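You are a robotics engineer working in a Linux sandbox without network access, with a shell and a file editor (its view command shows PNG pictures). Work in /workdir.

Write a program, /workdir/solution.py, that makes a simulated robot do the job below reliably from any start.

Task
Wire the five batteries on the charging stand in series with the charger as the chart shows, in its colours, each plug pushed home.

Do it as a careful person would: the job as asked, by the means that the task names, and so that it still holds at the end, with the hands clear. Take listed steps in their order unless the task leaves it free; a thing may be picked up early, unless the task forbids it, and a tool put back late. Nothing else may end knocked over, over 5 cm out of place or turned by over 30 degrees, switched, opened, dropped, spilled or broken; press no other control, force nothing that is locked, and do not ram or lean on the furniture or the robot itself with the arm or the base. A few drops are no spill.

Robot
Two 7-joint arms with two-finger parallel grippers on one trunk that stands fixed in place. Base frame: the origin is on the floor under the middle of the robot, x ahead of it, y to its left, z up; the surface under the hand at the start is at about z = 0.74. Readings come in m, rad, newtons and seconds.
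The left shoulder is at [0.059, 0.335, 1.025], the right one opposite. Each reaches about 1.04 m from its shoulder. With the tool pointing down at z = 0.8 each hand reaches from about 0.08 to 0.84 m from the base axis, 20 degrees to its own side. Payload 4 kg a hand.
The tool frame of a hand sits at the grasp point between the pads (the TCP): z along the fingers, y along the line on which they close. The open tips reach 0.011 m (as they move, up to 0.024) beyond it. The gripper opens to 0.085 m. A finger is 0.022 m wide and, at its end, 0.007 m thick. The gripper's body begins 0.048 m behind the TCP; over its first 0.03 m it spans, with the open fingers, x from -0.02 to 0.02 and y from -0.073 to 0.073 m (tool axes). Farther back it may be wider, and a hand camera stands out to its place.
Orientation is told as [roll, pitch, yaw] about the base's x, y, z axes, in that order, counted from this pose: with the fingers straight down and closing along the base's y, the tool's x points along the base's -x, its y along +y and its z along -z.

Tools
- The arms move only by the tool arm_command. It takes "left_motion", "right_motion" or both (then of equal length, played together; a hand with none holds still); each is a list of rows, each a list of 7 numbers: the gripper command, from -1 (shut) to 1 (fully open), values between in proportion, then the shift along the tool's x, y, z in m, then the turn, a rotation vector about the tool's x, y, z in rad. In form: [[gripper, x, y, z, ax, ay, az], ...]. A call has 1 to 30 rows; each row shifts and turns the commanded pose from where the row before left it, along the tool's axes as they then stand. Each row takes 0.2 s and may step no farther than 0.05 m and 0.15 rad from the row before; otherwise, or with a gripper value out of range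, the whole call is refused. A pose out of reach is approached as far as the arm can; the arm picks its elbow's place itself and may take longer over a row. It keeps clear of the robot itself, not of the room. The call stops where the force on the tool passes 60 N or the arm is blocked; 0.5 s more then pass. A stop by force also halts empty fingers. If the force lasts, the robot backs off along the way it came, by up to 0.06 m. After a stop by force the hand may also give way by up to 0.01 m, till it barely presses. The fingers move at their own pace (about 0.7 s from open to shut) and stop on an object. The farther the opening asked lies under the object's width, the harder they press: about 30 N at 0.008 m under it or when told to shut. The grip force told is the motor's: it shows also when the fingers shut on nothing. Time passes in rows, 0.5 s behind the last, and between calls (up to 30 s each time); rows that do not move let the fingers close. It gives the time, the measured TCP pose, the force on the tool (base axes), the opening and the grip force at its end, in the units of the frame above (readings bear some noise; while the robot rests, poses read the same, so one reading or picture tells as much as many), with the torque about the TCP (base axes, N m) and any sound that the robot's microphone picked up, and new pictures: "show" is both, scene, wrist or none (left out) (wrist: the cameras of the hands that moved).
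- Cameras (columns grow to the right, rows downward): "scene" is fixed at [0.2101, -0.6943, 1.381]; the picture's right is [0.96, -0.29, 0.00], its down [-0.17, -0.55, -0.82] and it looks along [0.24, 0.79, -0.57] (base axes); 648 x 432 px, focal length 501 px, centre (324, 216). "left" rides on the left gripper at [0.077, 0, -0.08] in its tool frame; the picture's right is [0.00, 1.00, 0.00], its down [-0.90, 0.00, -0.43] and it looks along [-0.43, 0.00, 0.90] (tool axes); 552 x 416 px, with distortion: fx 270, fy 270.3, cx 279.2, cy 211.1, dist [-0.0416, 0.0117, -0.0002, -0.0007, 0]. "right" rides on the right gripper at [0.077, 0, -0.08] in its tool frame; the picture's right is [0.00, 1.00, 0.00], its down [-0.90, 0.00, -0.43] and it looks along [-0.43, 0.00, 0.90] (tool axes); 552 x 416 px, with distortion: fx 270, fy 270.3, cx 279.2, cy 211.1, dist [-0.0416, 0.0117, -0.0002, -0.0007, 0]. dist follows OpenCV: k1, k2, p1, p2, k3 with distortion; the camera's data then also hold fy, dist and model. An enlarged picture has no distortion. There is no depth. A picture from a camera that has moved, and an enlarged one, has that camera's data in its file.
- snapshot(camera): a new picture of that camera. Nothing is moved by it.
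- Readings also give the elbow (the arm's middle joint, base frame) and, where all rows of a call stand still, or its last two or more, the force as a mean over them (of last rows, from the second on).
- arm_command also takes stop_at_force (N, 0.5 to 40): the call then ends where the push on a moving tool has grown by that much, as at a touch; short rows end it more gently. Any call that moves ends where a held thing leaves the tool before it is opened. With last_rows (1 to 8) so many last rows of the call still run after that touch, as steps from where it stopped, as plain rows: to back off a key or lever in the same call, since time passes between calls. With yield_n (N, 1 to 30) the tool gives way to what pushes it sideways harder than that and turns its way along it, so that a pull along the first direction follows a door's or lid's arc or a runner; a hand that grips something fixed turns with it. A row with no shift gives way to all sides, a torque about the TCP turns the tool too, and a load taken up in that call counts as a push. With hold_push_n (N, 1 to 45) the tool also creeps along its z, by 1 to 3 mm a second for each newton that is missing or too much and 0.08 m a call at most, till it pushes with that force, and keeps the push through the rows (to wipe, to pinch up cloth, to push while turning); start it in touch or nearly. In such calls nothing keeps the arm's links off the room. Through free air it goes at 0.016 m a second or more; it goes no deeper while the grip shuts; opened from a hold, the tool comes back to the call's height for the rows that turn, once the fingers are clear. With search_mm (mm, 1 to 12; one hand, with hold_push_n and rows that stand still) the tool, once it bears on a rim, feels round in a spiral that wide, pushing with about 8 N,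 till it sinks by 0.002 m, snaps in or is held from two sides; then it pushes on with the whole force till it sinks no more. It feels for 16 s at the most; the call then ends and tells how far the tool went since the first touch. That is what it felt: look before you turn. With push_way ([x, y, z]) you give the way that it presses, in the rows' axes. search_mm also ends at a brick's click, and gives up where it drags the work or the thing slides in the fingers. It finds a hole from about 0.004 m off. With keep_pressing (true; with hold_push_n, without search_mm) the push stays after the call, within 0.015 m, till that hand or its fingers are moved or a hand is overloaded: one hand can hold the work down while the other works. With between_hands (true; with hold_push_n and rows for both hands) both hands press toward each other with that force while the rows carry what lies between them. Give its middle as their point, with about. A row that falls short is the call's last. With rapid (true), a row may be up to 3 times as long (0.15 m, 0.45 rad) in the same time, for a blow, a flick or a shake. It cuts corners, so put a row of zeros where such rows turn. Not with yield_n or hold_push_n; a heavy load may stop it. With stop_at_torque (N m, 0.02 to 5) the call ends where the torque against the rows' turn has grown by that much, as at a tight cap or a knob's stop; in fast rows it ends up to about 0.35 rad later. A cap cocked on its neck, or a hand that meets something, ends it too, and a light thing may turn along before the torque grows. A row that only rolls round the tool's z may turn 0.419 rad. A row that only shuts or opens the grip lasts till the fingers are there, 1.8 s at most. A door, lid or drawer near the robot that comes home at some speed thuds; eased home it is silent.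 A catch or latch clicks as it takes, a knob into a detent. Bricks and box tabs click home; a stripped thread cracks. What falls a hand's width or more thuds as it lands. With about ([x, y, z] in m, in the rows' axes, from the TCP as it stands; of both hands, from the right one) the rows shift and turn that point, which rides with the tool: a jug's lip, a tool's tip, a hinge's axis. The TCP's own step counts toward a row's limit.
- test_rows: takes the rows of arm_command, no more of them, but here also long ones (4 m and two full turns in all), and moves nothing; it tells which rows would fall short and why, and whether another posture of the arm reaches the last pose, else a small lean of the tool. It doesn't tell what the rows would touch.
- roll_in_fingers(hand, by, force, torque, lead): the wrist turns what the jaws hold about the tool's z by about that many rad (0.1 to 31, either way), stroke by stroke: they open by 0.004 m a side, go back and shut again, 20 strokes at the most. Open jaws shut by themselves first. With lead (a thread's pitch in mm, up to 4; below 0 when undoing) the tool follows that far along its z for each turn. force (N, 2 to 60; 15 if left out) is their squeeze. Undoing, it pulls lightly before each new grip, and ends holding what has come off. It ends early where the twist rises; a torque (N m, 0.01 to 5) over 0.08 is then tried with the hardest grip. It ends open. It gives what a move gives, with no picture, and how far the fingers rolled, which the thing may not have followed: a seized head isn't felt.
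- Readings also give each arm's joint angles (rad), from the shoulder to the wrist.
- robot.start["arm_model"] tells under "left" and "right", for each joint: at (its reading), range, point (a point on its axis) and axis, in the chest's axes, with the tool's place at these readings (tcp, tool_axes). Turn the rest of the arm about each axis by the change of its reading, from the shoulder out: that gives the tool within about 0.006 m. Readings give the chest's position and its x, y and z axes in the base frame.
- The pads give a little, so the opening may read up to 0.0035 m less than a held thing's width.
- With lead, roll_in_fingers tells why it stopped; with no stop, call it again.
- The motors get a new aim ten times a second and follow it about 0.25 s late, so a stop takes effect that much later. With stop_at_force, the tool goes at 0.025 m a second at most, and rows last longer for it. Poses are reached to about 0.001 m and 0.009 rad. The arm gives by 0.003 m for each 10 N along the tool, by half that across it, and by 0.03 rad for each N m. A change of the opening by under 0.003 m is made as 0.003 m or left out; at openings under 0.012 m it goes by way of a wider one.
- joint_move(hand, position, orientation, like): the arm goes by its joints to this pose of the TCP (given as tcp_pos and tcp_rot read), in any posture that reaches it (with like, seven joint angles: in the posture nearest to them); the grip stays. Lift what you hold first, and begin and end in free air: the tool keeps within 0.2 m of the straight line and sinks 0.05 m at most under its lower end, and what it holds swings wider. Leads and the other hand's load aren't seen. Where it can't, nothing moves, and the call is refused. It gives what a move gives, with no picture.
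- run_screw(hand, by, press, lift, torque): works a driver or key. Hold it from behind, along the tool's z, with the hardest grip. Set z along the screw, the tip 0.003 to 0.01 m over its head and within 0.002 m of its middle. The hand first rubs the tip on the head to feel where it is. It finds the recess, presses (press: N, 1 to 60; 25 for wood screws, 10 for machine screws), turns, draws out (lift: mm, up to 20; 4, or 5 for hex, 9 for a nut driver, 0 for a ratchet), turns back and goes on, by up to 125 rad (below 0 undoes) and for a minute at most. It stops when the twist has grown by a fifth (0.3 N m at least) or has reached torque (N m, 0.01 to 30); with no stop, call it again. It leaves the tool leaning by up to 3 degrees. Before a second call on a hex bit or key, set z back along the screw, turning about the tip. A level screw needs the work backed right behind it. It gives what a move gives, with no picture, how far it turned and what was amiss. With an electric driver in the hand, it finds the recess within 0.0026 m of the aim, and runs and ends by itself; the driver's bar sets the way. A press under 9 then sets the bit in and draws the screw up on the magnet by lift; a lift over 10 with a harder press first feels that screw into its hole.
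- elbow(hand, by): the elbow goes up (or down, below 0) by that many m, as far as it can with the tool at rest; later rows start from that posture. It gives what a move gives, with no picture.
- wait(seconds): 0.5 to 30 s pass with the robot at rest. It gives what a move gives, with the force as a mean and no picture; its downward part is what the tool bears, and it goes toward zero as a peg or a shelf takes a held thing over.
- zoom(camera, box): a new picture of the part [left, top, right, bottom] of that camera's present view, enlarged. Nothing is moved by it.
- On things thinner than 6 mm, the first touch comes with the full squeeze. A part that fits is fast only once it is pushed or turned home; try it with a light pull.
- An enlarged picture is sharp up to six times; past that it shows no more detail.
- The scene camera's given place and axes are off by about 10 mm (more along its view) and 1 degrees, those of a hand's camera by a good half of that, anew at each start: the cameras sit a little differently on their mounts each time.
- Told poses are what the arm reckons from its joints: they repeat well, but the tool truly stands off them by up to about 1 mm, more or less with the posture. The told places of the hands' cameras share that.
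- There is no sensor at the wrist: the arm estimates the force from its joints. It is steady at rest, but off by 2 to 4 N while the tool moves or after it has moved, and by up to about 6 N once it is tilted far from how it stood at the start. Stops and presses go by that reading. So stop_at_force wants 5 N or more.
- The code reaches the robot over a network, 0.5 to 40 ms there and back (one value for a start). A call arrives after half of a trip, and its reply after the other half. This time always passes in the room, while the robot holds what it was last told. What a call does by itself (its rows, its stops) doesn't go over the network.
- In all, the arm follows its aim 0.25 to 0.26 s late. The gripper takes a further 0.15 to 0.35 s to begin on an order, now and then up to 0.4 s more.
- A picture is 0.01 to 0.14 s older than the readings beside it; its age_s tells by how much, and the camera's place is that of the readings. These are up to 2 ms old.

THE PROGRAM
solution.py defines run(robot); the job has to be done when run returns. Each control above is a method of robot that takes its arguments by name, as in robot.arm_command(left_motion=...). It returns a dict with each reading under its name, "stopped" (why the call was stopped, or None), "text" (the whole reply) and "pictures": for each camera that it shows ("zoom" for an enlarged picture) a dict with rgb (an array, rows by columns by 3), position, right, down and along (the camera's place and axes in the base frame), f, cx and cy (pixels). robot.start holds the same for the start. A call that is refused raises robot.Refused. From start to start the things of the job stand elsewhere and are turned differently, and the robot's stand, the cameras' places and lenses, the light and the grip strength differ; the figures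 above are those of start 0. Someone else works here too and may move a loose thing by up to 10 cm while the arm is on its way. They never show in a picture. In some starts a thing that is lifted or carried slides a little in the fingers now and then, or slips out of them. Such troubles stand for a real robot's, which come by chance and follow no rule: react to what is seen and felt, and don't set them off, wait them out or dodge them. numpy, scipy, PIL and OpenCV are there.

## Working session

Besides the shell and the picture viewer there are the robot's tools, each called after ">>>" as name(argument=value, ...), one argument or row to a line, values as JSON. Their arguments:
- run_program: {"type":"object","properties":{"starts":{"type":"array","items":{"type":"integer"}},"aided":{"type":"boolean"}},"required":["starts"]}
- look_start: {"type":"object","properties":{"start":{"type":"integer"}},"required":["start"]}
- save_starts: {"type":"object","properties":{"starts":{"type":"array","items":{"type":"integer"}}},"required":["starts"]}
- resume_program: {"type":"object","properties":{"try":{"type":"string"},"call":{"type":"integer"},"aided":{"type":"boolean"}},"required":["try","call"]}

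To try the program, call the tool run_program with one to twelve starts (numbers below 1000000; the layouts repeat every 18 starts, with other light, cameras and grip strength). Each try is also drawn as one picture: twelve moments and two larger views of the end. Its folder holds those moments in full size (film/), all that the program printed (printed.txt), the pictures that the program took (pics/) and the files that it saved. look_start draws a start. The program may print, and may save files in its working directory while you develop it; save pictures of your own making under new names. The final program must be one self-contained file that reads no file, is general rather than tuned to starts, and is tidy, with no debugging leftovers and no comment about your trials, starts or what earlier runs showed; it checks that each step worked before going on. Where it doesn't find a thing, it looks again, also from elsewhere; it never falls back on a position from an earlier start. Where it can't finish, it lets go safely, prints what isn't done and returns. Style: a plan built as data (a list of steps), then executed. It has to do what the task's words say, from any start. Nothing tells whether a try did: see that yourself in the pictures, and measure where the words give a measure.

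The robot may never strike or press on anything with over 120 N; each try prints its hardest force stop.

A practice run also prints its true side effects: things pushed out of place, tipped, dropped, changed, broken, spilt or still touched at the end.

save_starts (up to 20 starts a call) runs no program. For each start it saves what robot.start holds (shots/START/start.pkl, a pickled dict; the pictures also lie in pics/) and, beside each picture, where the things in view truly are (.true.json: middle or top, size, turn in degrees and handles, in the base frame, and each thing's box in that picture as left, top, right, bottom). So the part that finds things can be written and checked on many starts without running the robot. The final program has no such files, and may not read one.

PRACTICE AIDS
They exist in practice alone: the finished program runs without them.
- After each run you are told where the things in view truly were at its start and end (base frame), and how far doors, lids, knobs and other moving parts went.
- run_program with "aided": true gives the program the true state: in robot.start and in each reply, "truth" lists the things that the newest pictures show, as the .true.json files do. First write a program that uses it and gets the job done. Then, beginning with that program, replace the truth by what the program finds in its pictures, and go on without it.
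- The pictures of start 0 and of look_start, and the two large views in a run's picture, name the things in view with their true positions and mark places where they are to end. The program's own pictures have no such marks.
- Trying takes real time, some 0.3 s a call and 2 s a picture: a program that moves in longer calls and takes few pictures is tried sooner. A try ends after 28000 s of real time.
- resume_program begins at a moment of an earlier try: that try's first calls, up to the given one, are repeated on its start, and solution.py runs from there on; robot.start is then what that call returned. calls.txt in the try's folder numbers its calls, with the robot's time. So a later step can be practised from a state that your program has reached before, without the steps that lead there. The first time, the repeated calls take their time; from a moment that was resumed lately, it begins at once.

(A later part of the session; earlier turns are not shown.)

```bash
cd /workdir && cat src/10_head.py src/20_rig.py src/30_stand.py
```

```text
"""Wire five batteries in series with the charger, in the colours of the chart.

The hand cameras are calibrated on the signs of the stand, which also give the polarity of
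every socket. The leads are found in several views from above, a plan of steps is built from
them, and each step is carried out and checked.
"""
import itertools
import re
from dataclasses import dataclass, field, replace

import cv2
import numpy as np
from scipy import ndimage
from scipy.optimize import least_squares
from scipy.spatial.transform import Rotation

HANDS = ("left", "right")
SIDE = {"left": 1.0, "right": -1.0}
COLOURS = ("red", "blue", "black")
UP = np.array([0.0, 0.0, 1.0])
TOOL_DOWN = np.diag([-1.0, 1.0, -1.0])

# The robot (m, rad, N). The right arm is the left one's mirror image.
SHOULDER = np.array([0.059, 0.335, 1.025])
UPPER_ARM, FOREARM, HAND_LENGTH = 0.421, 0.314, 0.310
EASY_POSTURE = [-0.6, 0.4, 0.0, 1.4, 0.0, 1.4, 2.4]
CAMERA_AT = np.array([0.077, 0.0, -0.08])
CAMERA_ALONG = np.array([-0.43, 0.0, 0.90])
ARM_STIFFNESS = 2000.0
FULL_OPENING = 0.085
TIP_REACH = 0.0243
FINGER_HALF_WIDTH = 0.011

# The stand (m). Sockets are listed from left to right, from the middle of the row.
TABLE_Z = 0.74
SOCKET_HEIGHT = 0.0618
STAND_HEIGHT = 0.106
SOCKET_Y = np.array([0.2805] + [0.088 * (2 - k) + s for k in range(5) for s in (0.018, -0.018)] + [-0.2805])
SIGN_RISE = np.array([0.029] + [0.0274] * 10 + [0.029])

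# A lead (m).
BARREL_LENGTH, BARREL_RADIUS = 0.028, 0.007
PIN_LENGTH, PIN_RADIUS = 0.018, 0.0029
BOOT_LENGTH = 0.010
CABLE_LENGTH, CABLE_RADIUS = 0.30, 0.0022


class Trouble(Exception):
    """A step did not work out."""


def unit(v):
    return v / np.maximum(np.linalg.norm(v, axis=-1, keepdims=True), 1e-9)


def ramp(x, low, high):
    return np.clip((x - low) / (high - low), 0.0, 1.0)


def wrap(angle):
    return (angle + np.pi) % (2 * np.pi) - np.pi


def turn(rotvec):
    return Rotation.from_rotvec(rotvec).as_matrix()


def angle_between(a, b):
    return Rotation.from_matrix(a.T @ b).magnitude()


def heading(yaw, pitch=0.0):
    """The unit vector with this yaw that rises by this pitch."""
    yaw, pitch = np.broadcast_arrays(yaw, pitch)
    return np.stack([np.cos(yaw) * np.cos(pitch), np.sin(yaw) * np.cos(pitch), np.sin(pitch)], -1)


def tool_axes(tilt, yaw, reverse=False):
    """Axes of a tool whose fingers point down and, by tilt, toward the heading yaw.

    The camera is behind the fingers or, in reverse, ahead of them.
    """
    return Rotation.from_euler("xyz", [0.0, -tilt, yaw]).as_matrix() @ TOOL_DOWN @ turn([0.0, 0.0, np.pi * reverse])


def looking_at(target, distance, axes):
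    """The tool pose with these axes whose camera has the target in the middle of its picture."""
    return target - axes @ (distance * CAMERA_ALONG + CAMERA_AT), axes


# ---------------------------------------------------------------- the arms

def outward_yaw(hand, axes):
    """How far the tool is turned to the arm's own side, within the one turn that the wrist can make."""
    return (SIDE[hand] * np.arctan2(-axes[1, 0], -axes[0, 0]) + 1.5) % (2 * np.pi) - 1.5


def strain(hand, pose):
    """How far a pose is beyond the easy reach of an arm with its elbow up: 0 within it, 1 at its limit."""
    at, axes = pose
    mirror = np.array([1.0, SIDE[hand], 1.0])
    wrist = (at - HAND_LENGTH * axes[:, 2]) * mirror - SHOULDER
    reach = np.linalg.norm(wrist)
    stretch = max(0.0, (reach - 0.66) / 0.055, (0.31 - reach) / 0.042)
    if stretch > 1:
        return stretch
    along = (reach ** 2 + UPPER_ARM ** 2 - FOREARM ** 2) / (2 * reach)
    outward, swivels = unit(np.cross(UP, wrist)), np.linspace(0.0, 1.0, 21)
    around = np.outer(np.cos(swivels), np.cross(wrist / reach, outward)) + np.outer(np.sin(swivels), outward)
    elbows = along * wrist / reach + np.sqrt(UPPER_ARM ** 2 - along ** 2) * around
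    x, y, z = ((wrist - elbows) * mirror @ axes).T / FOREARM
    rough = outward_yaw(hand, axes) - np.arctan2(wrist[1], wrist[0])
    twist = rough + wrap(-np.arctan2(SIDE[hand] * y, -x) - rough)
    free = (abs(twist - np.pi) < np.pi - 0.2) & (z > -0.36)
    swivel = swivels[free].min(initial=1.2)
    upright = 0.07 - elbows[0, :2] @ unit(wrist[:2])
    return max(stretch, (swivel - 0.25) / 0.6, upright / 0.06)


class Rig:
    """Moves the arms by absolute poses (position, axes) and keeps what was last read and heard."""

    def __init__(self, robot):
        self.robot = robot
        self.reading = robot.start
        self.aim = {hand: self.pose(hand) for hand in HANDS}
        self.width = {hand: FULL_OPENING for hand in HANDS}
        self.mount_error = {hand: np.zeros(6) for hand in HANDS}
        self.heard = ""
        self.popped = False

    def pose(self, hand):
        axes = Rotation.from_euler("xyz", self.reading[hand + "_tcp_rot"]).as_matrix() @ TOOL_DOWN
        return np.array(self.reading[hand + "_tcp_pos"]), axes

    def opening(self, hand):
        return self.reading[hand + "_opening"]

    def force(self, hand):
        return np.array(self.reading[hand + "_ft_force"])

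    def rows(self, hand, poses, step=0.048, swing=0.145):
        """Rows that lead on straight lines from the present aim through the poses."""
        grip = float(np.clip(2 * self.width[hand] / FULL_OPENING - 1, -1, 1))
        rows, (here, axes), ahead = [], self.aim[hand], list(poses)
        while ahead:
            yaw = outward_yaw(hand, ahead[0][1]) - outward_yaw(hand, axes)
            if abs(yaw) > 2.0:
                ahead.insert(0, (here + (ahead[0][0] - here) / 3, turn(UP * SIDE[hand] * yaw / 3) @ axes))
            there, new_axes = ahead.pop(0)
            spin = Rotation.from_matrix(axes.T @ new_axes).as_rotvec()
            count = int(np.ceil(max(np.linalg.norm(there - here) / step, np.linalg.norm(spin) / swing, 1)))
            for k in range(count):
                shift = (axes @ turn(spin * k / count)).T @ (there - here) / count
                rows.append([grip, *shift.tolist(), *(spin / count).tolist()])
            here, axes = there, new_axes
        return rows

    def move(self, hand, *poses, width=None, step=0.048, still=0, pressing=False, **options):
        """Go through the poses, then rest for `still` rows. Tells whether the call ran to its end."""
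        if width is not None:
            self.width[hand] = width
        poses = poses or (self.aim[hand],)
        rows = self.rows(hand, poses, step)
        rows += [[rows[0][0], 0, 0, 0, 0, 0, 0]] * still
        self.heard = ""
        for first in range(0, len(rows), 30):
            self.reading = self.robot.arm_command(**{hand + "_motion": rows[first:first + 30]}, **options)
            self.heard += " ".join(re.findall(r"heard: .*", self.reading["text"]))
            self.popped |= "pop" in self.heard
            if self.reading["stopped"]:
                self.aim[hand] = self.pose(hand)
                return False
        self.aim[hand] = poses[-1]
        if not pressing:
            self.correct_aim(hand)
        return True

    def correct_aim(self, hand):
        """Keep the reckoned aim near the measured pose; a pose that fell short replaces it."""
        (aim, aim_axes), (at, axes) = self.aim[hand], self.pose(hand)
        share = 0.3 if self.is_at(hand, self.aim[hand], 0.0025, 0.02) else 1.0
        spin = Rotation.from_matrix(aim_axes.T @ axes).as_rotvec()
        self.aim[hand] = aim + share * (at - aim), aim_axes @ turn(share * spin)

    def is_at(self, hand, pose, distance=0.003, angle=0.03):
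        at, axes = self.pose(hand)
        return np.linalg.norm(at - pose[0]) < distance and angle_between(axes, pose[1]) < angle

    def picture(self, hand, box=None):
        if box is None:
            return self.robot.snapshot(camera=hand)["pictures"][hand]
        return self.robot.zoom(camera=hand, box=[int(round(b)) for b in box])["pictures"]["zoom"]

    def view(self, hand, box=None):
        return View(self.picture(hand, box), hand, self.mount_error[hand], self.pose(hand), self.opening(hand))

    def park(self, hand):
        """Raise the hand and put it out of the other one's way."""
        at, axes = self.aim[hand]
        rest = np.array([0.44, SIDE[hand] * 0.54, 1.06]), tool_axes(0.0, SIDE[hand] * 1.2)
        if not self.is_at(hand, rest, 0.03, 0.3):
            self.move(hand, (np.r_[at[:2], max(at[2], TABLE_Z + 0.21)], axes), rest, width=FULL_OPENING)
        if self.contorted(hand) or not self.is_at(hand, rest, 0.03, 0.3):
            try:
                self.reading = self.robot.joint_move(hand=hand, position=rest[0].tolist(), like=EASY_POSTURE,
                                                     orientation=[0.0, 0.0, SIDE[hand] * 1.2])
            except self.robot.Refused:
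                print(f"The {hand} arm stays in an awkward posture.")
            self.aim[hand] = self.pose(hand)

    def contorted(self, hand):
        """Whether the shoulder or the wrist has flipped over, or the elbow has sunk."""
        angles = self.reading[hand + "_joint angles"]
        return angles[1] < 0 or abs(angles[4]) > 2.2 or self.reading[hand + "_elbow"][2] < SHOULDER[2] + 0.1


# ---------------------------------------------------------------- pictures

class View:
    """A hand camera's picture without distortion, with the place it was taken from."""

    def __init__(self, picture, hand, mount_error, tool, opening):
        self.hand, self.tool, self.opening = hand, tool, opening
        self.f = picture["f"]
        self.lens = np.array([[self.f, 0, picture["cx"] - 0.5],
                              [0, picture.get("fy", self.f), picture["cy"] - 0.5], [0, 0, 1]])
        self.rgb = np.ascontiguousarray(picture["rgb"])
        if picture.get("dist") is not None:
            self.rgb = cv2.undistort(self.rgb, self.lens, np.array(picture["dist"], float))
        self.told = np.array(picture["position"]), np.array([picture[k] for k in ("right", "down", "along")]).T
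        self.place(mount_error)

    def place(self, mount_error):
        position, axes = self.told
        self.position, self.axes = position + axes @ mount_error[:3], axes @ turn(mount_error[3:])
        self.matrix = self.axes @ self.lens.T

    def project(self, points):
        q = (points - self.position) @ self.matrix
        return q[..., :2] / np.maximum(q[..., 2:], 1e-3)

    def rays(self, pixels):
        pixels = np.asarray(pixels, float)
        return unit(np.concatenate([pixels, np.ones_like(pixels[..., :1])], -1) @ np.linalg.inv(self.matrix))

    def on_level(self, pixels, z):
        rays = self.rays(pixels)
        return self.position + rays * ((z - self.position[2]) / np.minimum(rays[..., 2:], -1e-3))

    def shows(self, point, border=0):
        u, v = self.project(point)
        return border < u < self.rgb.shape[1] - border and border < v < self.rgb.shape[0] - border

    def sample(self, image, points):
        """The image's values where the points (at least a 2-D array of them) appear; 0 outside."""
        pixels = self.project(points).astype(np.float32)
        flat = pixels.reshape(-1, pixels.shape[-2], 2)
        parts = [cv2.remap(image, flat[k:k + 30000], None, cv2.INTER_LINEAR) for k in range(0, len(flat), 30000)]
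        return np.concatenate(parts).reshape(pixels.shape[:-1] + image.shape[2:])


# ---------------------------------------------------------------- the stand

@dataclass
class Stand:
    """The row of sockets: its middle, the heading into the sockets, and which of them are plus."""
    middle: np.ndarray
    yaw: float
    plus: list = None

    @property
    def axes(self):
        return turn([0.0, 0.0, self.yaw])

    @property
    def inward(self):
        return heading(self.yaw)

    @property
    def left(self):
        return self.axes[:, 1]

    @property
    def table(self):
        return self.middle[2] - SOCKET_HEIGHT

    def at(self, inward, left, height):
        """A point given from the table's top under the middle of the row."""
        return self.middle + self.axes @ np.array([inward, left, height - SOCKET_HEIGHT])

    def local(self, points):
        return (points - self.middle) @ self.axes + SOCKET_HEIGHT * UP

    def socket(self, index):
        return self.at(0.0, SOCKET_Y[index], SOCKET_HEIGHT)

    def sign(self, index):
        return self.socket(index) + SIGN_RISE[index] * UP


MARK_GRAIN = 0.00025


def mark_template(kind):
    """The look of a plus or a minus sign."""
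    across, down = np.meshgrid(*[np.arange(-32, 33) * MARK_GRAIN] * 2)
    shape = (abs(across) < 0.006) & (abs(down) < 0.0015)
    shape = shape | shape.T if kind == "plus" else shape[4:-4]
    return cv2.GaussianBlur(shape.astype(np.float32), (0, 0), 1.5)


def find_mark(view, stand, point, kind, reach):
    """Where a mark near this point of the socket face is seen, and how well it matches."""
    if not view.shows(point, 12):
        return point, 0.0
    template, margin = mark_template(kind), int(reach / MARK_GRAIN)
    down, across = [(np.arange(n + 2 * margin) - n // 2 - margin) * MARK_GRAIN for n in template.shape]
    patch = view.sample(view.rgb, point + across[None, :, None] * stand.left + down[:, None, None] * UP)
    match = cv2.matchTemplate(patch[..., 1].astype(np.float32), template, cv2.TM_CCOEFF_NORMED)
    row, column = np.unravel_index(match.argmax(), match.shape)
    if not (0 < row < 2 * margin and 0 < column < 2 * margin):
        return point, 0.0

    def peak(a, b, c):
        return (a - c) / min(2 * (a - 2 * b + c), -1e-9)

    rise = row - margin + peak(*match[row - 1:row + 2, column])
    side = column - margin + peak(*match[row, column - 1:column + 2])
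    return point + MARK_GRAIN * (side * stand.left + rise * UP), float(match[row, column])


def spot_stand(view):
    """The stand's rough place and polarity from its red sockets and the red signs over them, or None."""
    rgb = cv2.GaussianBlur(view.rgb.astype(np.float32), (0, 0), 0.7)
    rgb = rgb / np.median(rgb[:150].reshape(-1, 3), axis=0)
    red = (rgb[..., 0] - rgb[..., 1]) / (rgb[..., 0] + rgb[..., 1] + 0.1) > 0.13
    _, _, stats, centres = cv2.connectedComponentsWithStats(red.astype(np.uint8))
    centres = centres[(stats[:, 4] >= 10) & (stats[:, 2:4].max(1) < 36)]
    level = TABLE_Z + SOCKET_HEIGHT
    low, high = view.on_level(centres, level), view.on_level(centres, level + SIGN_RISE[1])
    columns = low[np.linalg.norm(low[:, None, :2] - high[None, :, :2], axis=2).min(1, initial=1.0) < 0.012]
    guesses = []
    for first, second in itertools.permutations(columns, 2):
        span = np.linalg.norm(first - second)
        yaw = np.arctan2(second[0] - first[0], first[1] - second[1])
        for i, j in itertools.combinations(range(12), 2):
            if span > 0.2 and abs(yaw) < 0.6 and abs(span / (SOCKET_Y[i] - SOCKET_Y[j]) - 1) < 0.06:
                guess = Stand((first + second) / 2, yaw)
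                guess.middle = guess.at(0.0, -(SOCKET_Y[i] + SOCKET_Y[j]) / 2, SOCKET_HEIGHT)
                gaps = np.array([np.linalg.norm(columns - guess.socket(k), axis=1).min() for k in range(12)])
                guess.plus = [bool(gap < 0.012) for gap in gaps]
                if guess.plus[0] and sum(guess.plus) == 6 and all(guess.plus[k] != guess.plus[k + 1] for k in range(1, 11, 2)):
                    guesses.append((gaps[guess.plus].sum(), guess))
    return min(guesses, key=lambda g: g[0])[1] if guesses else None


def fit_stand(stand, views):
    """Fit the stand's pose and both cameras' mounts to the signs seen in the views."""
    state = np.r_[np.zeros(12), stand.middle, stand.yaw]
    first_guess, slack = state.copy(), np.r_[([0.02] * 3 + [0.03] * 3) * 2, 1.0, 1.0, 0.001, 1.0]

    def apply(state):
        for view in views:
            view.place(state[6 * HANDS.index(view.hand):][:6])
        return Stand(state[12:15].copy(), state[15], stand.plus)

    def misfit(state):
        fitted = apply(state)
        return np.concatenate([view.project(fitted.sign(k)) - pixel for view, k, pixel in seen]
                              + [(state - first_guess) / slack])

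    for reach in (0.016, 0.008, 0.004):
        fitted, seen = apply(state), []
        for view, k in itertools.product(views, range(12)):
            point, match = find_mark(view, fitted, fitted.sign(k), "plus" if stand.plus[k] else "minus", reach)
            if match > 0.8:
                seen.append((view, k, view.project(point)))
        result = least_squares(misfit, state, loss="soft_l1", f_scale=0.4, x_scale=0.002)
        state = result.x
    enough = all(sum(view.hand == hand for view, _, _ in seen) >= 18 for hand in HANDS)
    if not enough or len({k for _, k, _ in seen}) < 12 or np.median(abs(result.fun)) > 0.8:
        raise Trouble("the signs on the stand do not fit its shape")
    return apply(state), dict(zip(HANDS, state[:12].reshape(2, 6)))


def find_stand(rig):
    """Find the stand, read its polarity and calibrate the hand cameras on it."""
    rig.park("right")
    for x, y, z, tilt in [(0.41, 0.02, 1.00, 0.40), (0.50, 0.0, 1.00, 0.40), (0.40, 0.10, 1.06, 0.25),
                          (0.42, -0.08, 1.04, 0.35), (0.36, 0.0, 0.98, 0.30)]:
        rig.move("left", (np.array([x, y, z]), tool_axes(tilt, 0.0)), width=FULL_OPENING, still=2)
        views = [rig.view("left")]
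        stand = spot_stand(views[0])
        if stand:
            break
    else:
        raise Trouble("the charging stand was not found")
    for hand in HANDS:
        for left, tilt, yaw, spin in [(0.0, 0.55, 0.0, 0.0), (0.12, 0.45, -0.4, 0.0), (0.15, 0.15, 0.0, 0.0),
                                      (0.15, 0.40, 0.0, -0.7), (0.15, 0.45, 0.6, 0.0)]:
            axes = tool_axes(tilt, stand.yaw + SIDE[hand] * yaw) @ turn([0.0, 0.0, SIDE[hand] * spin])
            rig.move(hand, looking_at(stand.at(0.0, SIDE[hand] * left, 0.085), 0.26, axes), width=FULL_OPENING, still=3)
            views.append(rig.view(hand))
        if hand == "left":
            rig.park(hand)
    stand, rig.mount_error = fit_stand(stand, views)
    return stand
```

```bash
cd /workdir && cat src/40_leads.py
```

```text
# ---------------------------------------------------------------- plugs and cables

def box_corners(xs, ys, zs):
    return np.array(list(itertools.product(xs, ys, zs)), float)


def silhouette(view, solids):
    """The mask of the convex solids, each given by its corners."""
    mask = np.zeros(view.rgb.shape[:2], np.uint8)
    for corners in solids:
        pairs = np.array(list(itertools.combinations(corners, 2)))
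        share = np.linspace(0, 1, 21)[:, None, None]
        points = (pairs[:, 0] * share + pairs[:, 1] * (1 - share)).reshape(-1, 3)
        points = points[(points - view.position) @ view.axes[:, 2] > 0.012]
        if len(points) > 2:
            cv2.fillConvexPoly(mask, cv2.convexHull(view.project(points).astype(np.int32)), 1)
    return mask > 0


def finger_solids(opening, pad=0.0):
    """The fingers and their links as convex solids in the tool's frame."""
    solids, wide = [], FINGER_HALF_WIDTH + pad
    tip = TIP_REACH - 0.012 * (opening / FULL_OPENING) ** 3
    for side in (1, -1):
        inner, outer = side * (opening / 2 - pad), side * (opening / 2 + 0.0075 + pad)
        solids.append(box_corners([-wide, wide], [inner, outer], [tip - 0.04, tip + pad]))
        solids.append(np.vstack([box_corners([-wide - 0.003, wide + 0.003], [inner, outer + side * 0.004], [tip - 0.04, tip - 0.022]),
                                 box_corners([-wide, wide], [outer + side * 0.02], [tip - 0.05]),
                                 box_corners([-wide, wide], [side * (0.062 + 0.14 * opening)], [-0.07]),
                                 box_corners([-0.021, 0.021], [side * 0.004, side * 0.04], [-0.045, -0.07])]))
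    return solids


def stand_solid(stand):
    return np.array([stand.at(*c) for c in box_corners([-0.014, 0.18], [-0.34, 0.34], [0.0, STAND_HEIGHT])])


def read_colours(view, stand, white=None):
    """Give the view its maps: how much each pixel is of a lead's colour or brass, and where that can be told.

    The table's own colour counts as white. A close view of a held plug is given that white from outside.
    """
    rgb = cv2.GaussianBlur(view.rgb.astype(np.float32), (0, 0), 0.6)
    at, axes = view.tool
    fingers = silhouette(view, [at + solid @ axes.T for solid in finger_solids(view.opening, 0.001)])
    behind = silhouette(view, [stand_solid(stand)])
    grid = np.stack(np.meshgrid(np.arange(0, rgb.shape[1], 4), np.arange(0, rgb.shape[0], 4)), -1)
    ground = stand.local(view.on_level(grid, stand.table))
    bare = (ground[..., 0] > -0.27) & (ground[..., 0] < -0.02) & (abs(ground[..., 1]) < 0.5) & ~(fingers | behind)[::4, ::4]
    view.white = np.median(rgb[::4, ::4][bare], axis=0) if white is None else white
    red, green, blue = np.moveaxis(rgb / view.white, -1, 0)
    light = np.maximum(np.maximum(red, green), blue)
    if white is None:
        size = int(0.06 * view.f / (view.position[2] - stand.table)) | 1
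        surround = cv2.morphologyEx(np.minimum(np.minimum(red, green), blue), cv2.MORPH_CLOSE, np.ones((size, size), np.uint8))
    else:
        size, surround = 33, np.full_like(light, 0.75)
    redness = (red - green) / (red + green + 0.1)
    maps = {"red": ramp(redness, 0.14, 0.40),
            "blue": ramp((blue - red) / (blue + red + 0.1), 0.10, 0.42) * ramp(blue, 0.25, 0.45),
            "brass": ramp((green - blue) / (green + blue + 0.1), 0.07, 0.30) * (1 - ramp(redness, 0.25, 0.40))}
    coloured = np.maximum.reduce(list(maps.values()))
    dark = ramp(1 - light / np.maximum(surround, 0.05), 0.28, 0.54)
    gloss = cv2.getStructuringElement(cv2.MORPH_ELLIPSE, (size // 11 | 1,) * 2)
    maps["black"] = cv2.morphologyEx(dark * (1 - coloured), cv2.MORPH_CLOSE, gloss) * (1 - coloured)
    anything = np.maximum(coloured, maps["black"])
    view.maps = {}
    for colour in COLOURS:
        known = ~fingers if colour != "black" else ~fingers & ~behind & (surround > 0.4)
        other = np.clip(anything - maps[colour] - maps["brass"], 0, 1) * ~behind
        view.maps[colour] = np.dstack([maps[colour] * known, maps["brass"] * ~fingers, other * known, known]).astype(np.float32)
    return view


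@dataclass(eq=False)
class Plug:
    """A plug by the middle of its barrel's front and the way its pin points."""
    colour: str
    front: np.ndarray
    way: np.ndarray
    score: float = 1.0
    socket: int = None

    @property
    def middle(self):
        return self.front - self.way * BARREL_LENGTH / 2

    @property
    def tail(self):
        return self.front - self.way * (BARREL_LENGTH + BOOT_LENGTH)

    @property
    def yaw(self):
        return float(np.arctan2(self.way[1], self.way[0]))

    @property
    def pitch(self):
        return float(np.arcsin(self.way[2]))


@dataclass(eq=False)
class Lead:
    colour: str
    plugs: tuple
    path: np.ndarray = field(repr=False)
    margin: float = 0.0

    @property
    def anchored(self):
        return any(plug.socket is not None for plug in self.plugs)

    def other(self, plug):
        return self.plugs[plug is self.plugs[0]]

    def path_from(self, plug):
        return self.path if plug is self.plugs[0] else self.path[::-1]


def plug_probes(margin):
    """Points just inside and outside a plug's outline: along, across, the lean of its round ends, then
    what should be seen there (colour, brass) and the weight of each."""
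    probes, radius, length = [], BARREL_RADIUS, BARREL_LENGTH
    for along, side in itertools.product(np.linspace(-0.024, -0.004, 5), (1, -1)):
        probes += [(along, side * (radius - margin), 0, 1, 0, 1, 0), (along, side * (radius + margin), 0, 0, 0, 0.6, 0)]
    probes += [(along, 0, 0, 1, 0, 1, 0) for along in (-0.007, -0.014, -0.021, -0.032, -0.037)]
    for side in (1, -1):
        probes += [(-margin, side * 0.004, 0.0057, 1, 0, 1, 0), (margin, side * 0.0052, 0.0047, 0, 0, 1, 0),
                   (-length + margin + 0.001, side * 0.0052, -0.004, 1, 0, 0.6, 0),
                   (-length - 0.001 - 1.5 * margin, side * (0.0046 + margin), -0.003, 0, 0, 0.6, 0),
                   (-0.036, side * (0.0033 + margin), 0, 0, 0, 0.6, 0)]
        probes += [(along, side * (PIN_RADIUS + margin), 0, 0, 0, 0.3, 0.5) for along in (0.011, 0.014)]
        probes += [(along, side * max(PIN_RADIUS - margin, 0), 0, 0, 1, 0, 0.8) for along in (0.011, 0.014)]
    probes += [(margin + 0.0005, 0, radius, 0, 1, 0, 1), (PIN_LENGTH - margin - 0.0005, 0, 0.001, 0, 1, 0, 1.5),
               (PIN_LENGTH + margin, 0, 0.001, 0, 0, 0, 1.5)]
    return np.array(probes)


def plug_scores(views, colour, fronts, ways, margin):
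    """How well plugs at these places explain the views (1 at best)."""
    probes = plug_probes(margin)
    misfit, weight = 0.0, 0.0
    for view in views:
        ray = unit(fronts - view.position)
        across = np.cross(ways, ray)
        sine = np.maximum(np.linalg.norm(across, axis=1, keepdims=True), 0.35)
        along = probes[:, 0] + probes[:, 2] * abs((ways * ray).sum(1, keepdims=True)) / sine
        points = fronts[:, None] + along[..., None] * ways[:, None] + probes[:, 1, None] * unit(across)[:, None]
        own, brass, other, known = np.moveaxis(view.sample(view.maps[colour], points), -1, 0)
        hidden = 1 - 0.6 * other
        misfit = misfit + (probes[:, 5] * abs(own - probes[:, 3] * known * hidden)
                           + probes[:, 6] * abs(brass - probes[:, 4] * known * hidden) * known).sum(1)
        weight = weight + ((probes[:, 5] + probes[:, 6]) * known).sum(1)
    prior = 0.1 * probes[:, 5:].sum()
    return 1 - (2 * misfit + prior) / (weight + prior)


def climb(score, start, spread, rounds=7, count=250):
    """The best parameters near the start, found by sampling ever closer to the best ones so far."""
    random = np.random.default_rng(0)
    mean, root, best, best_score = np.array(start, float), np.diag(spread), None, -np.inf
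    for _ in range(rounds):
        trials = mean + random.standard_normal((count, len(mean))) @ root.T
        trials[0] = mean
        scores = score(trials)
        elite = trials[np.argsort(-scores)[:count // 8]]
        if scores.max() > best_score:
            best, best_score = elite[0], float(scores.max())
        root = np.linalg.cholesky((elite - mean).T @ (elite - mean) / len(elite) + np.diag(np.square(spread)) * 1e-4)
        mean = elite.mean(0)
    return best, best_score


def resting_penalty(stand, fronts, ways):
    """Plugs cannot lie in the table, and they mostly lie flat on it."""
    rises = np.stack([fronts[:, 2], fronts[:, 2] - BARREL_LENGTH * ways[:, 2]]) - stand.table - BARREL_RADIUS
    return (np.maximum(-rises - 0.001, 0) * 30 + np.minimum(abs(rises), 0.004) * 2).sum(0)


def refine_plug(views, stand, plug):
    """The plug's best fit near this place. One that is nearly level on the table is taken to lie flat."""
    def score(trials):
        ways = heading(trials[:, 3], trials[:, 4])
        fronts = trials[:, :3] + ways * BARREL_LENGTH / 2
        return plug_scores(views, plug.colour, fronts, ways, 0.0018) - resting_penalty(stand, fronts, ways)

    best, value = climb(score, [*plug.middle, plug.yaw, plug.pitch], [0.002, 0.002, 0.002, 0.1, 0.1])
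    flat = -0.075 < best[4] < 0.06 and best[2] < stand.table + BARREL_RADIUS + 0.002
    way = heading(best[3], 0.0 if flat else best[4] + 0.02)
    return Plug(plug.colour, best[:3] + way * BARREL_LENGTH / 2, way, value)


def plug_seeds(views, stand, colour, span):
    """Places where the views agree on a patch of this colour as thick as a barrel, and those with a brass pin."""
    grain = 0.002
    inward, left = np.meshgrid(np.arange(-0.37, -0.002, grain), np.arange(span[0], span[1], grain), indexing="ij")
    plane = stand.at(0, 0, 0) + np.stack([inward, left, 0 * left], -1) @ stand.axes.T
    heights = np.r_[np.arange(0.007, 0.03, 0.005), np.arange(0.034, 0.10, 0.007)]
    disc = cv2.getStructuringElement(cv2.MORPH_ELLIPSE, (7, 7)).astype(np.float32)
    barrels, pins = [], []
    for height in heights:
        own, brass, other, known = np.moveaxis(np.array([view.sample(view.maps[colour], plane + height * UP) for view in views]), -1, 0)
        hidden = np.clip(1.3 * other + own, 0, 0.85)
        agreed = np.minimum((np.maximum(own, hidden) + 1 - known).min(0), np.sort(own, axis=0)[-2])
        barrels.append(cv2.filter2D(agreed, -1, disc / disc.sum()) - height)
        near = cv2.dilate(np.sort(own, axis=0)[-2], np.ones((15, 15), np.uint8))
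        pins.append(cv2.blur(np.sort(brass, axis=0)[-2], (3, 3)) * near - height)

    def peaks(volume, least, count):
        found = np.argwhere((volume == ndimage.maximum_filter(volume, (5, 7, 7))) & (volume > least))
        return [plane[i, j] + heights[k] * UP for k, i, j in sorted(found, key=lambda p: -volume[tuple(p)])[:count]]

    return peaks(np.array(barrels), 0.5, 30), peaks(np.array(pins), 0.2, 12)


def credit(views, plug):
    """How far the plug can be believed: 0 unless its barrel shows its colour and its pin is brass or hidden."""
    def along(start, end):
        points = plug.front + np.linspace(start, end, 6)[None, :, None] * plug.way
        return np.array([view.sample(view.maps[plug.colour], points)[0] for view in views]).T

    own, _, _, known = along(0.003 - BARREL_LENGTH, -0.003)
    barrel = own.sum() / max(known.sum(), 1)
    own, brass, other, known = along(0.007, PIN_LENGTH - 0.002)
    pin = ((brass + 0.25 * (other + own * (plug.colour != "black"))).sum() + 0.5) / (np.maximum(known, brass).sum() + 2)
    return plug.score + barrel if plug.score > 0.4 and barrel > 0.35 and pin > 0.2 else 0.0


def gap_between(a, b):
    """The least distance between two sets of points."""
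    return float(np.linalg.norm(a[:, None] - b[None], axis=2).min())


def plug_line(plug, ahead=-0.003):
    """Points on the plug's axis, from near the barrel's back to this far ahead of its front."""
    return plug.front + np.arange(0.004 - BARREL_LENGTH, ahead, 0.004)[:, None] * plug.way


def apart(plugs, known=()):
    """The plugs without those that take up the room of a known or an earlier one."""
    kept = []
    for plug in plugs:
        if all(gap_between(plug_line(plug), plug_line(other)) > 0.010 for other in [*known, *kept]):
            kept.append(plug)
    return kept


def find_plugs(views, stand, colour, span, known):
    """The loose plugs of this colour within a span along the stand, besides those known."""
    yaws, pitches, shares = box_corners(np.arange(0, 2 * np.pi, 0.175), [0, 0.4, -0.4, -0.8, -1.2], np.linspace(0, 1, 7)).T
    ways, found = heading(yaws, pitches), []
    barrels, pins = plug_seeds(views, stand, colour, span)
    for seed, slides in [(seed, 0.005 + 0.018 * shares) for seed in barrels] + [(seed, -0.004 - 0.011 * shares) for seed in pins]:
        if any(gap_between(plug_line(plug, PIN_LENGTH), seed[None]) < 0.005 for plug in [*known, *found] if plug.score > 0.7):
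            continue
        fronts = seed + ways * slides[:, None]
        scores = plug_scores(views, colour, fronts, ways, 0.0025) - resting_penalty(stand, fronts, ways)
        if scores.max() > 0.15:
            found.append(refine_plug(views, stand, Plug(colour, fronts[scores.argmax()], ways[scores.argmax()])))
    return apart(sorted((plug for plug in found if credit(views, plug)), key=lambda plug: -plug.score), known)


CABLE_STRIDE = 0.005
DOUBLING_COST = 0.6


def doubled(offsets):
    """Whether points of cables so far apart would be seen as one."""
    return np.square(offsets) @ [1.0, 1.0, 0.25] < 0.004 ** 2


def cable_misfit(views, stand, colour, points):
    """How little the views speak for a cable of this colour at the points (0 at best)."""
    own, _, other, known = np.moveaxis(np.array([view.sample(view.maps[colour], points) for view in views]), -1, 0)
    missing = np.clip(known - 1.15 * own - 0.75 * other, 0, 1)
    seen = known.sum(0)
    local = stand.local(points)
    in_stand = (local[..., 0] > 0) & (local[..., 2] < STAND_HEIGHT) & (abs(local[..., 1]) < 0.32)
    sunk = np.maximum(-local[..., 2], 0) * np.where(local[..., 0] > -0.28, 300, 10)
    unseen = np.clip(2.5 - seen, 0, 2) * (0.12 + 2 * abs(local[..., 2]))
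    return (missing.max(0) + missing.sum(0) / np.maximum(seen, 1)) / 2 + unseen + sunk + 2 * in_stand


def spread_out(points, ways, costs):
    """The indices of a search's states, the cheapest first, without doubles and with those in a crowd put back."""
    def cells(index, size, turns):
        return np.c_[points[index] / size, ways[index] * turns].round().astype(np.int64) @ 499 ** np.arange(6)

    order = np.argsort(costs)[:len(costs) * 2 // 3 + 1]
    order = order[np.sort(np.unique(cells(order, [0.003, 0.002, 0.003], 3), return_index=True)[1])]
    coarse = cells(order, 0.015, 0.8)
    grouped = np.argsort(coarse, kind="stable")
    crowd = np.arange(len(order)) - np.searchsorted(coarse[grouped], coarse[grouped])
    return order[grouped][np.argsort(costs[order[grouped]] + 0.12 * crowd)]


def trace_cable(views, stand, plug, ends, width=350):
    """Follow the cable from a plug by a beam search; gives the cost and path to each of the other plugs."""
    angles = np.r_[0, np.arange(6) * np.pi / 3, (np.arange(8) + 0.5) * np.pi / 4, 0, np.pi]
    bends = np.r_[0, [0.16] * 6, [0.36] * 8, 0.55, 0.55]
    paths, ways, costs = plug.tail[None, None], -plug.way[None], np.zeros(1)
    best = {end: (np.inf, None) for end in ends}
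    for length in np.arange(CABLE_STRIDE, CABLE_LENGTH * 1.05, CABLE_STRIDE):
        level = unit(np.cross(ways, UP + [0.01, 0.0, 0.0]))
        sideways = np.cos(angles)[:, None] * level[:, None] + np.sin(angles)[:, None] * np.cross(level, ways)[:, None]
        ways = np.cos(bends)[:, None] * ways[:, None] + np.sin(bends)[:, None] * sideways
        points = paths[:, -1:] + CABLE_STRIDE * ways
        costs = costs[:, None] + cable_misfit(views, stand, plug.colour, points) + 0.9 * bends ** 2 + 0.15 * ways[..., 2] ** 2
        points, ways, costs = points.reshape(-1, 3), ways.reshape(-1, 3), costs.ravel()
        to_go = np.min([np.linalg.norm(points - end.tail, axis=1) for end in ends], axis=0)
        keep = spread_out(points, ways, costs + np.maximum(to_go + length - CABLE_LENGTH, 0) / 0.004)[:width]
        points, ways, paths = points[keep], ways[keep], paths[keep // len(bends)]
        costs = costs[keep] + DOUBLING_COST * doubled(paths[:, :-4] - points[:, None]).any(1)
        paths = np.concatenate([paths, points[:, None]], axis=1)
        for end in ends if length > CABLE_LENGTH * 0.9 else ():
            short = np.linalg.norm(points - end.tail, axis=1)
            total = (costs + short / 0.004 + np.minimum(short / 0.008, 6) ** 2 + 4 * (1 - ways @ end.way)
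                     + ((length - CABLE_LENGTH) / 0.008) ** 2)
            if total.min() < best[end][0]:
                best[end] = float(total.min()), paths[total.argmin()]
    return best


UNJOINED_COST = {"red": 90.0, "blue": 45.0, "black": 90.0}    # high where a colour has only one lead


def pairings(plugs):
    """All ways to join some of the plugs in pairs; of two seated plugs none is joined to the other."""
    if len(plugs) < 2:
        yield []
        return
    first, rest = plugs[0], plugs[1:]
    yield from pairings(rest)
    for other in rest:
        if first.socket is None or other.socket is None:
            for pairs in pairings([plug for plug in rest if plug is not other]):
                yield [(first, other)] + pairs


def join_plugs(views, stand, plugs, earlier):
    """The leads that best explain these plugs of one colour, each with its margin over any other pairing.

    Two plugs that lie where the two ends of one lead lay earlier are likely to be that lead.
    """
    plugs = sorted(plugs, key=lambda plug: -plug.score)[:9]
    if len(plugs) < 2:
        return []
    traces = {plug: trace_cable(views, stand, plug, [end for end in plugs if end is not plug]) for plug in plugs}

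    def cost(a, b):
        low, high = sorted([traces[a][b][0], traces[b][a][0]])
        unmoved = any(all(min(np.linalg.norm(p.middle - q.middle) for q in lead.plugs) < 0.008 for p in (a, b)) for lead in earlier)
        doubt = sum(40 * max(0.7 - p.score, 0.0) - 15 * (p.socket is not None) for p in (a, b))
        return low + 0.3 * min(high - low, 15) + doubt - 20 * unmoved - UNJOINED_COST[a.colour]

    costs = {pair: cost(*pair) for pair in itertools.combinations(plugs, 2)}
    paths = {(a, b): traces[a][b][1] if traces[a][b][0] < traces[b][a][0] else traces[b][a][1][::-1] for a, b in costs}
    shared = {(p, q): DOUBLING_COST * doubled(paths[p][:, None] - paths[q]).any(1).sum() for p, q in itertools.permutations(costs, 2)}
    ranked = sorted(((sum(costs[pair] for pair in pairs) + sum(shared[two] for two in itertools.combinations(pairs, 2)), pairs)
                     for pairs in pairings(plugs)), key=lambda option: option[0])
    least, best = ranked[0]
    return [Lead(pair[0].colour, pair, paths[pair], next(total for total, pairs in ranked if pair not in pairs) - least) for pair in best]


@dataclass
class Scene:
    """What one survey showed."""
    stand: Stand
    views: list
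    plugs: list
    leads: list

    def lead_of(self, plug):
        return next((lead for lead in self.leads if plug in lead.plugs), None)

    def in_socket(self, index):
        return next((plug for plug in self.plugs if plug.socket == index), None)

    def free_leads(self, colour):
        return [lead for lead in self.leads if lead.colour == colour and not lead.anchored]

    def obstacles(self, without):
        """All that lies around but this plug, as balls: their middles, radii and how hard they are to push aside."""
        balls = [np.zeros((0, 5))]
        for plug in self.plugs:
            for start, end, radius in [] if plug is without else [(-0.037, -0.029, 0.0038), (-0.023, -0.005, BARREL_RADIUS),
                                                                 (0.002, 0.016, PIN_RADIUS)]:
                line = plug.front + np.arange(start, end + 0.001, 0.003)[:, None] * plug.way
                balls.append(np.c_[line, np.tile([radius, 3.0 if radius == BARREL_RADIUS else 1.5], (len(line), 1))])
        for lead in self.leads:
            path = lead.path_from(without)[4:] if without in lead.plugs else lead.path
            line = np.vstack([path, (path[1:] + path[:-1]) / 2])
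            balls.append(np.c_[line, np.tile([CABLE_RADIUS, 1.0], (len(line), 1))])
        return np.vstack(balls)

    def covered_to(self, plug):
        """How far along its cable a plug's lead last passes under a plugged-in one: 0 at the plug, None if nowhere."""
        lead = self.lead_of(plug)
        loops = np.vstack([np.zeros((0, 3))] + [other.path for other in self.leads if other.anchored and other is not lead])
        body = plug.front + np.arange(PIN_LENGTH, -0.036, -0.005)[:, None] * plug.way
        cable = lead.path_from(plug)[:None if lead.anchored else len(lead.path) // 2]
        lengths = np.r_[np.zeros(len(body)), CABLE_STRIDE * np.arange(len(cable))]
        offsets = loops[None] - np.vstack([body, cable])[:, None]
        under = (np.linalg.norm(offsets[..., :2], axis=2) < np.where(lengths > 0, 0.005, 0.012)[:, None]) & (offsets[..., 2] > 0.006)
        return float(lengths[under.any(1)].max()) if under.any() else None

    def room_map(self, lead):
        """A function that tells for points how far they are, seen from above, from the stand and the loops of
        other plugged-in leads, and how far from any other lead."""
        def cells(points):
            return np.clip((self.stand.local(points)[..., :2] + [0.5, 0.7]) / 0.002, 0, [299, 699]).round().astype(np.int32)

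        loops, clutter = np.ones((2, 700, 300), np.uint8)
        cv2.fillConvexPoly(loops, cv2.convexHull(cells(stand_solid(self.stand))), 0)
        for other in self.leads:
            if other is not lead:
                line = cells(np.vstack([other.plugs[0].front, other.path, other.plugs[1].front]))
                cv2.polylines(clutter, [line], False, 0)
                if other.anchored:
                    cv2.fillPoly(loops, [line], 0)
        for plug in self.plugs:
            if lead is None or plug not in lead.plugs or plug.socket is not None:
                line = cells(np.array([plug.front + PIN_LENGTH * plug.way, plug.tail]))
                cv2.polylines(clutter if plug.socket is None else loops, [line], False, 0, 5)
        maps = 0.002 * np.array([cv2.distanceTransform(m, cv2.DIST_L2, 5) for m in (loops, np.minimum(loops, clutter))])
        return lambda points: maps[:, cells(points)[..., 1], cells(points)[..., 0]]


def read_scene(views, stand, seated, mates, span, earlier=()):
    """The plugs and leads within a span along the stand.

    `seated` gives the colour in each filled socket, `mates` the socket that each one is wired to.
    """
    home = {k: Plug(colour, stand.socket(k), stand.inward, 1.0, k) for k, colour in seated.items()
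            if any(span[0] < SOCKET_Y[j] < span[1] for j in (k, mates[k]))}
    loose, leads = [], []
    for colour in COLOURS:
        found = find_plugs(views, stand, colour, span, list(home.values()))
        loose += found
        leads += join_plugs(views, stand, [plug for k, plug in home.items() if plug.colour == colour and mates[k] not in home] + found, earlier)
    plugs = apart(sorted(loose, key=lambda plug: -credit(views, plug) - any(plug in lead.plugs for lead in leads))) + list(home.values())
    leads = [lead for lead in leads if all(plug in plugs for plug in lead.plugs)]
    for a, b in [(home[k], home[mates[k]]) for k in home if k < mates[k] and mates[k] in home]:
        leads.append(Lead(a.colour, (a, b), trace_cable(views, stand, a, [b])[b][1]))
    return Scene(stand, views, plugs, leads)


def socket_gap(view, stand, colour, socket):
    """How much of a plug's pin shows before the socket, seen from above: 0 if it is home, None if there is no plug."""
    out, across = np.arange(-0.004, 0.054, 0.0005), np.arange(-0.004, 0.0041, 0.001)
    points = stand.socket(socket) - out[:, None, None] * stand.inward + across[:, None] * stand.left
    own, brass, other, known = np.moveaxis(view.sample(view.maps[colour], points), -1, 0)
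    bare = 0.0005 * float(brass.max(1)[out < PIN_LENGTH].sum())
    gap = bare if bare > 0.001 else 0.0
    body = (out > gap + 0.004) & (out < gap + BARREL_LENGTH + 0.006)
    return gap if (own + 0.5 * other)[body].sum(0).max() >= 0.5 * known[body].sum(0).max() else None
```

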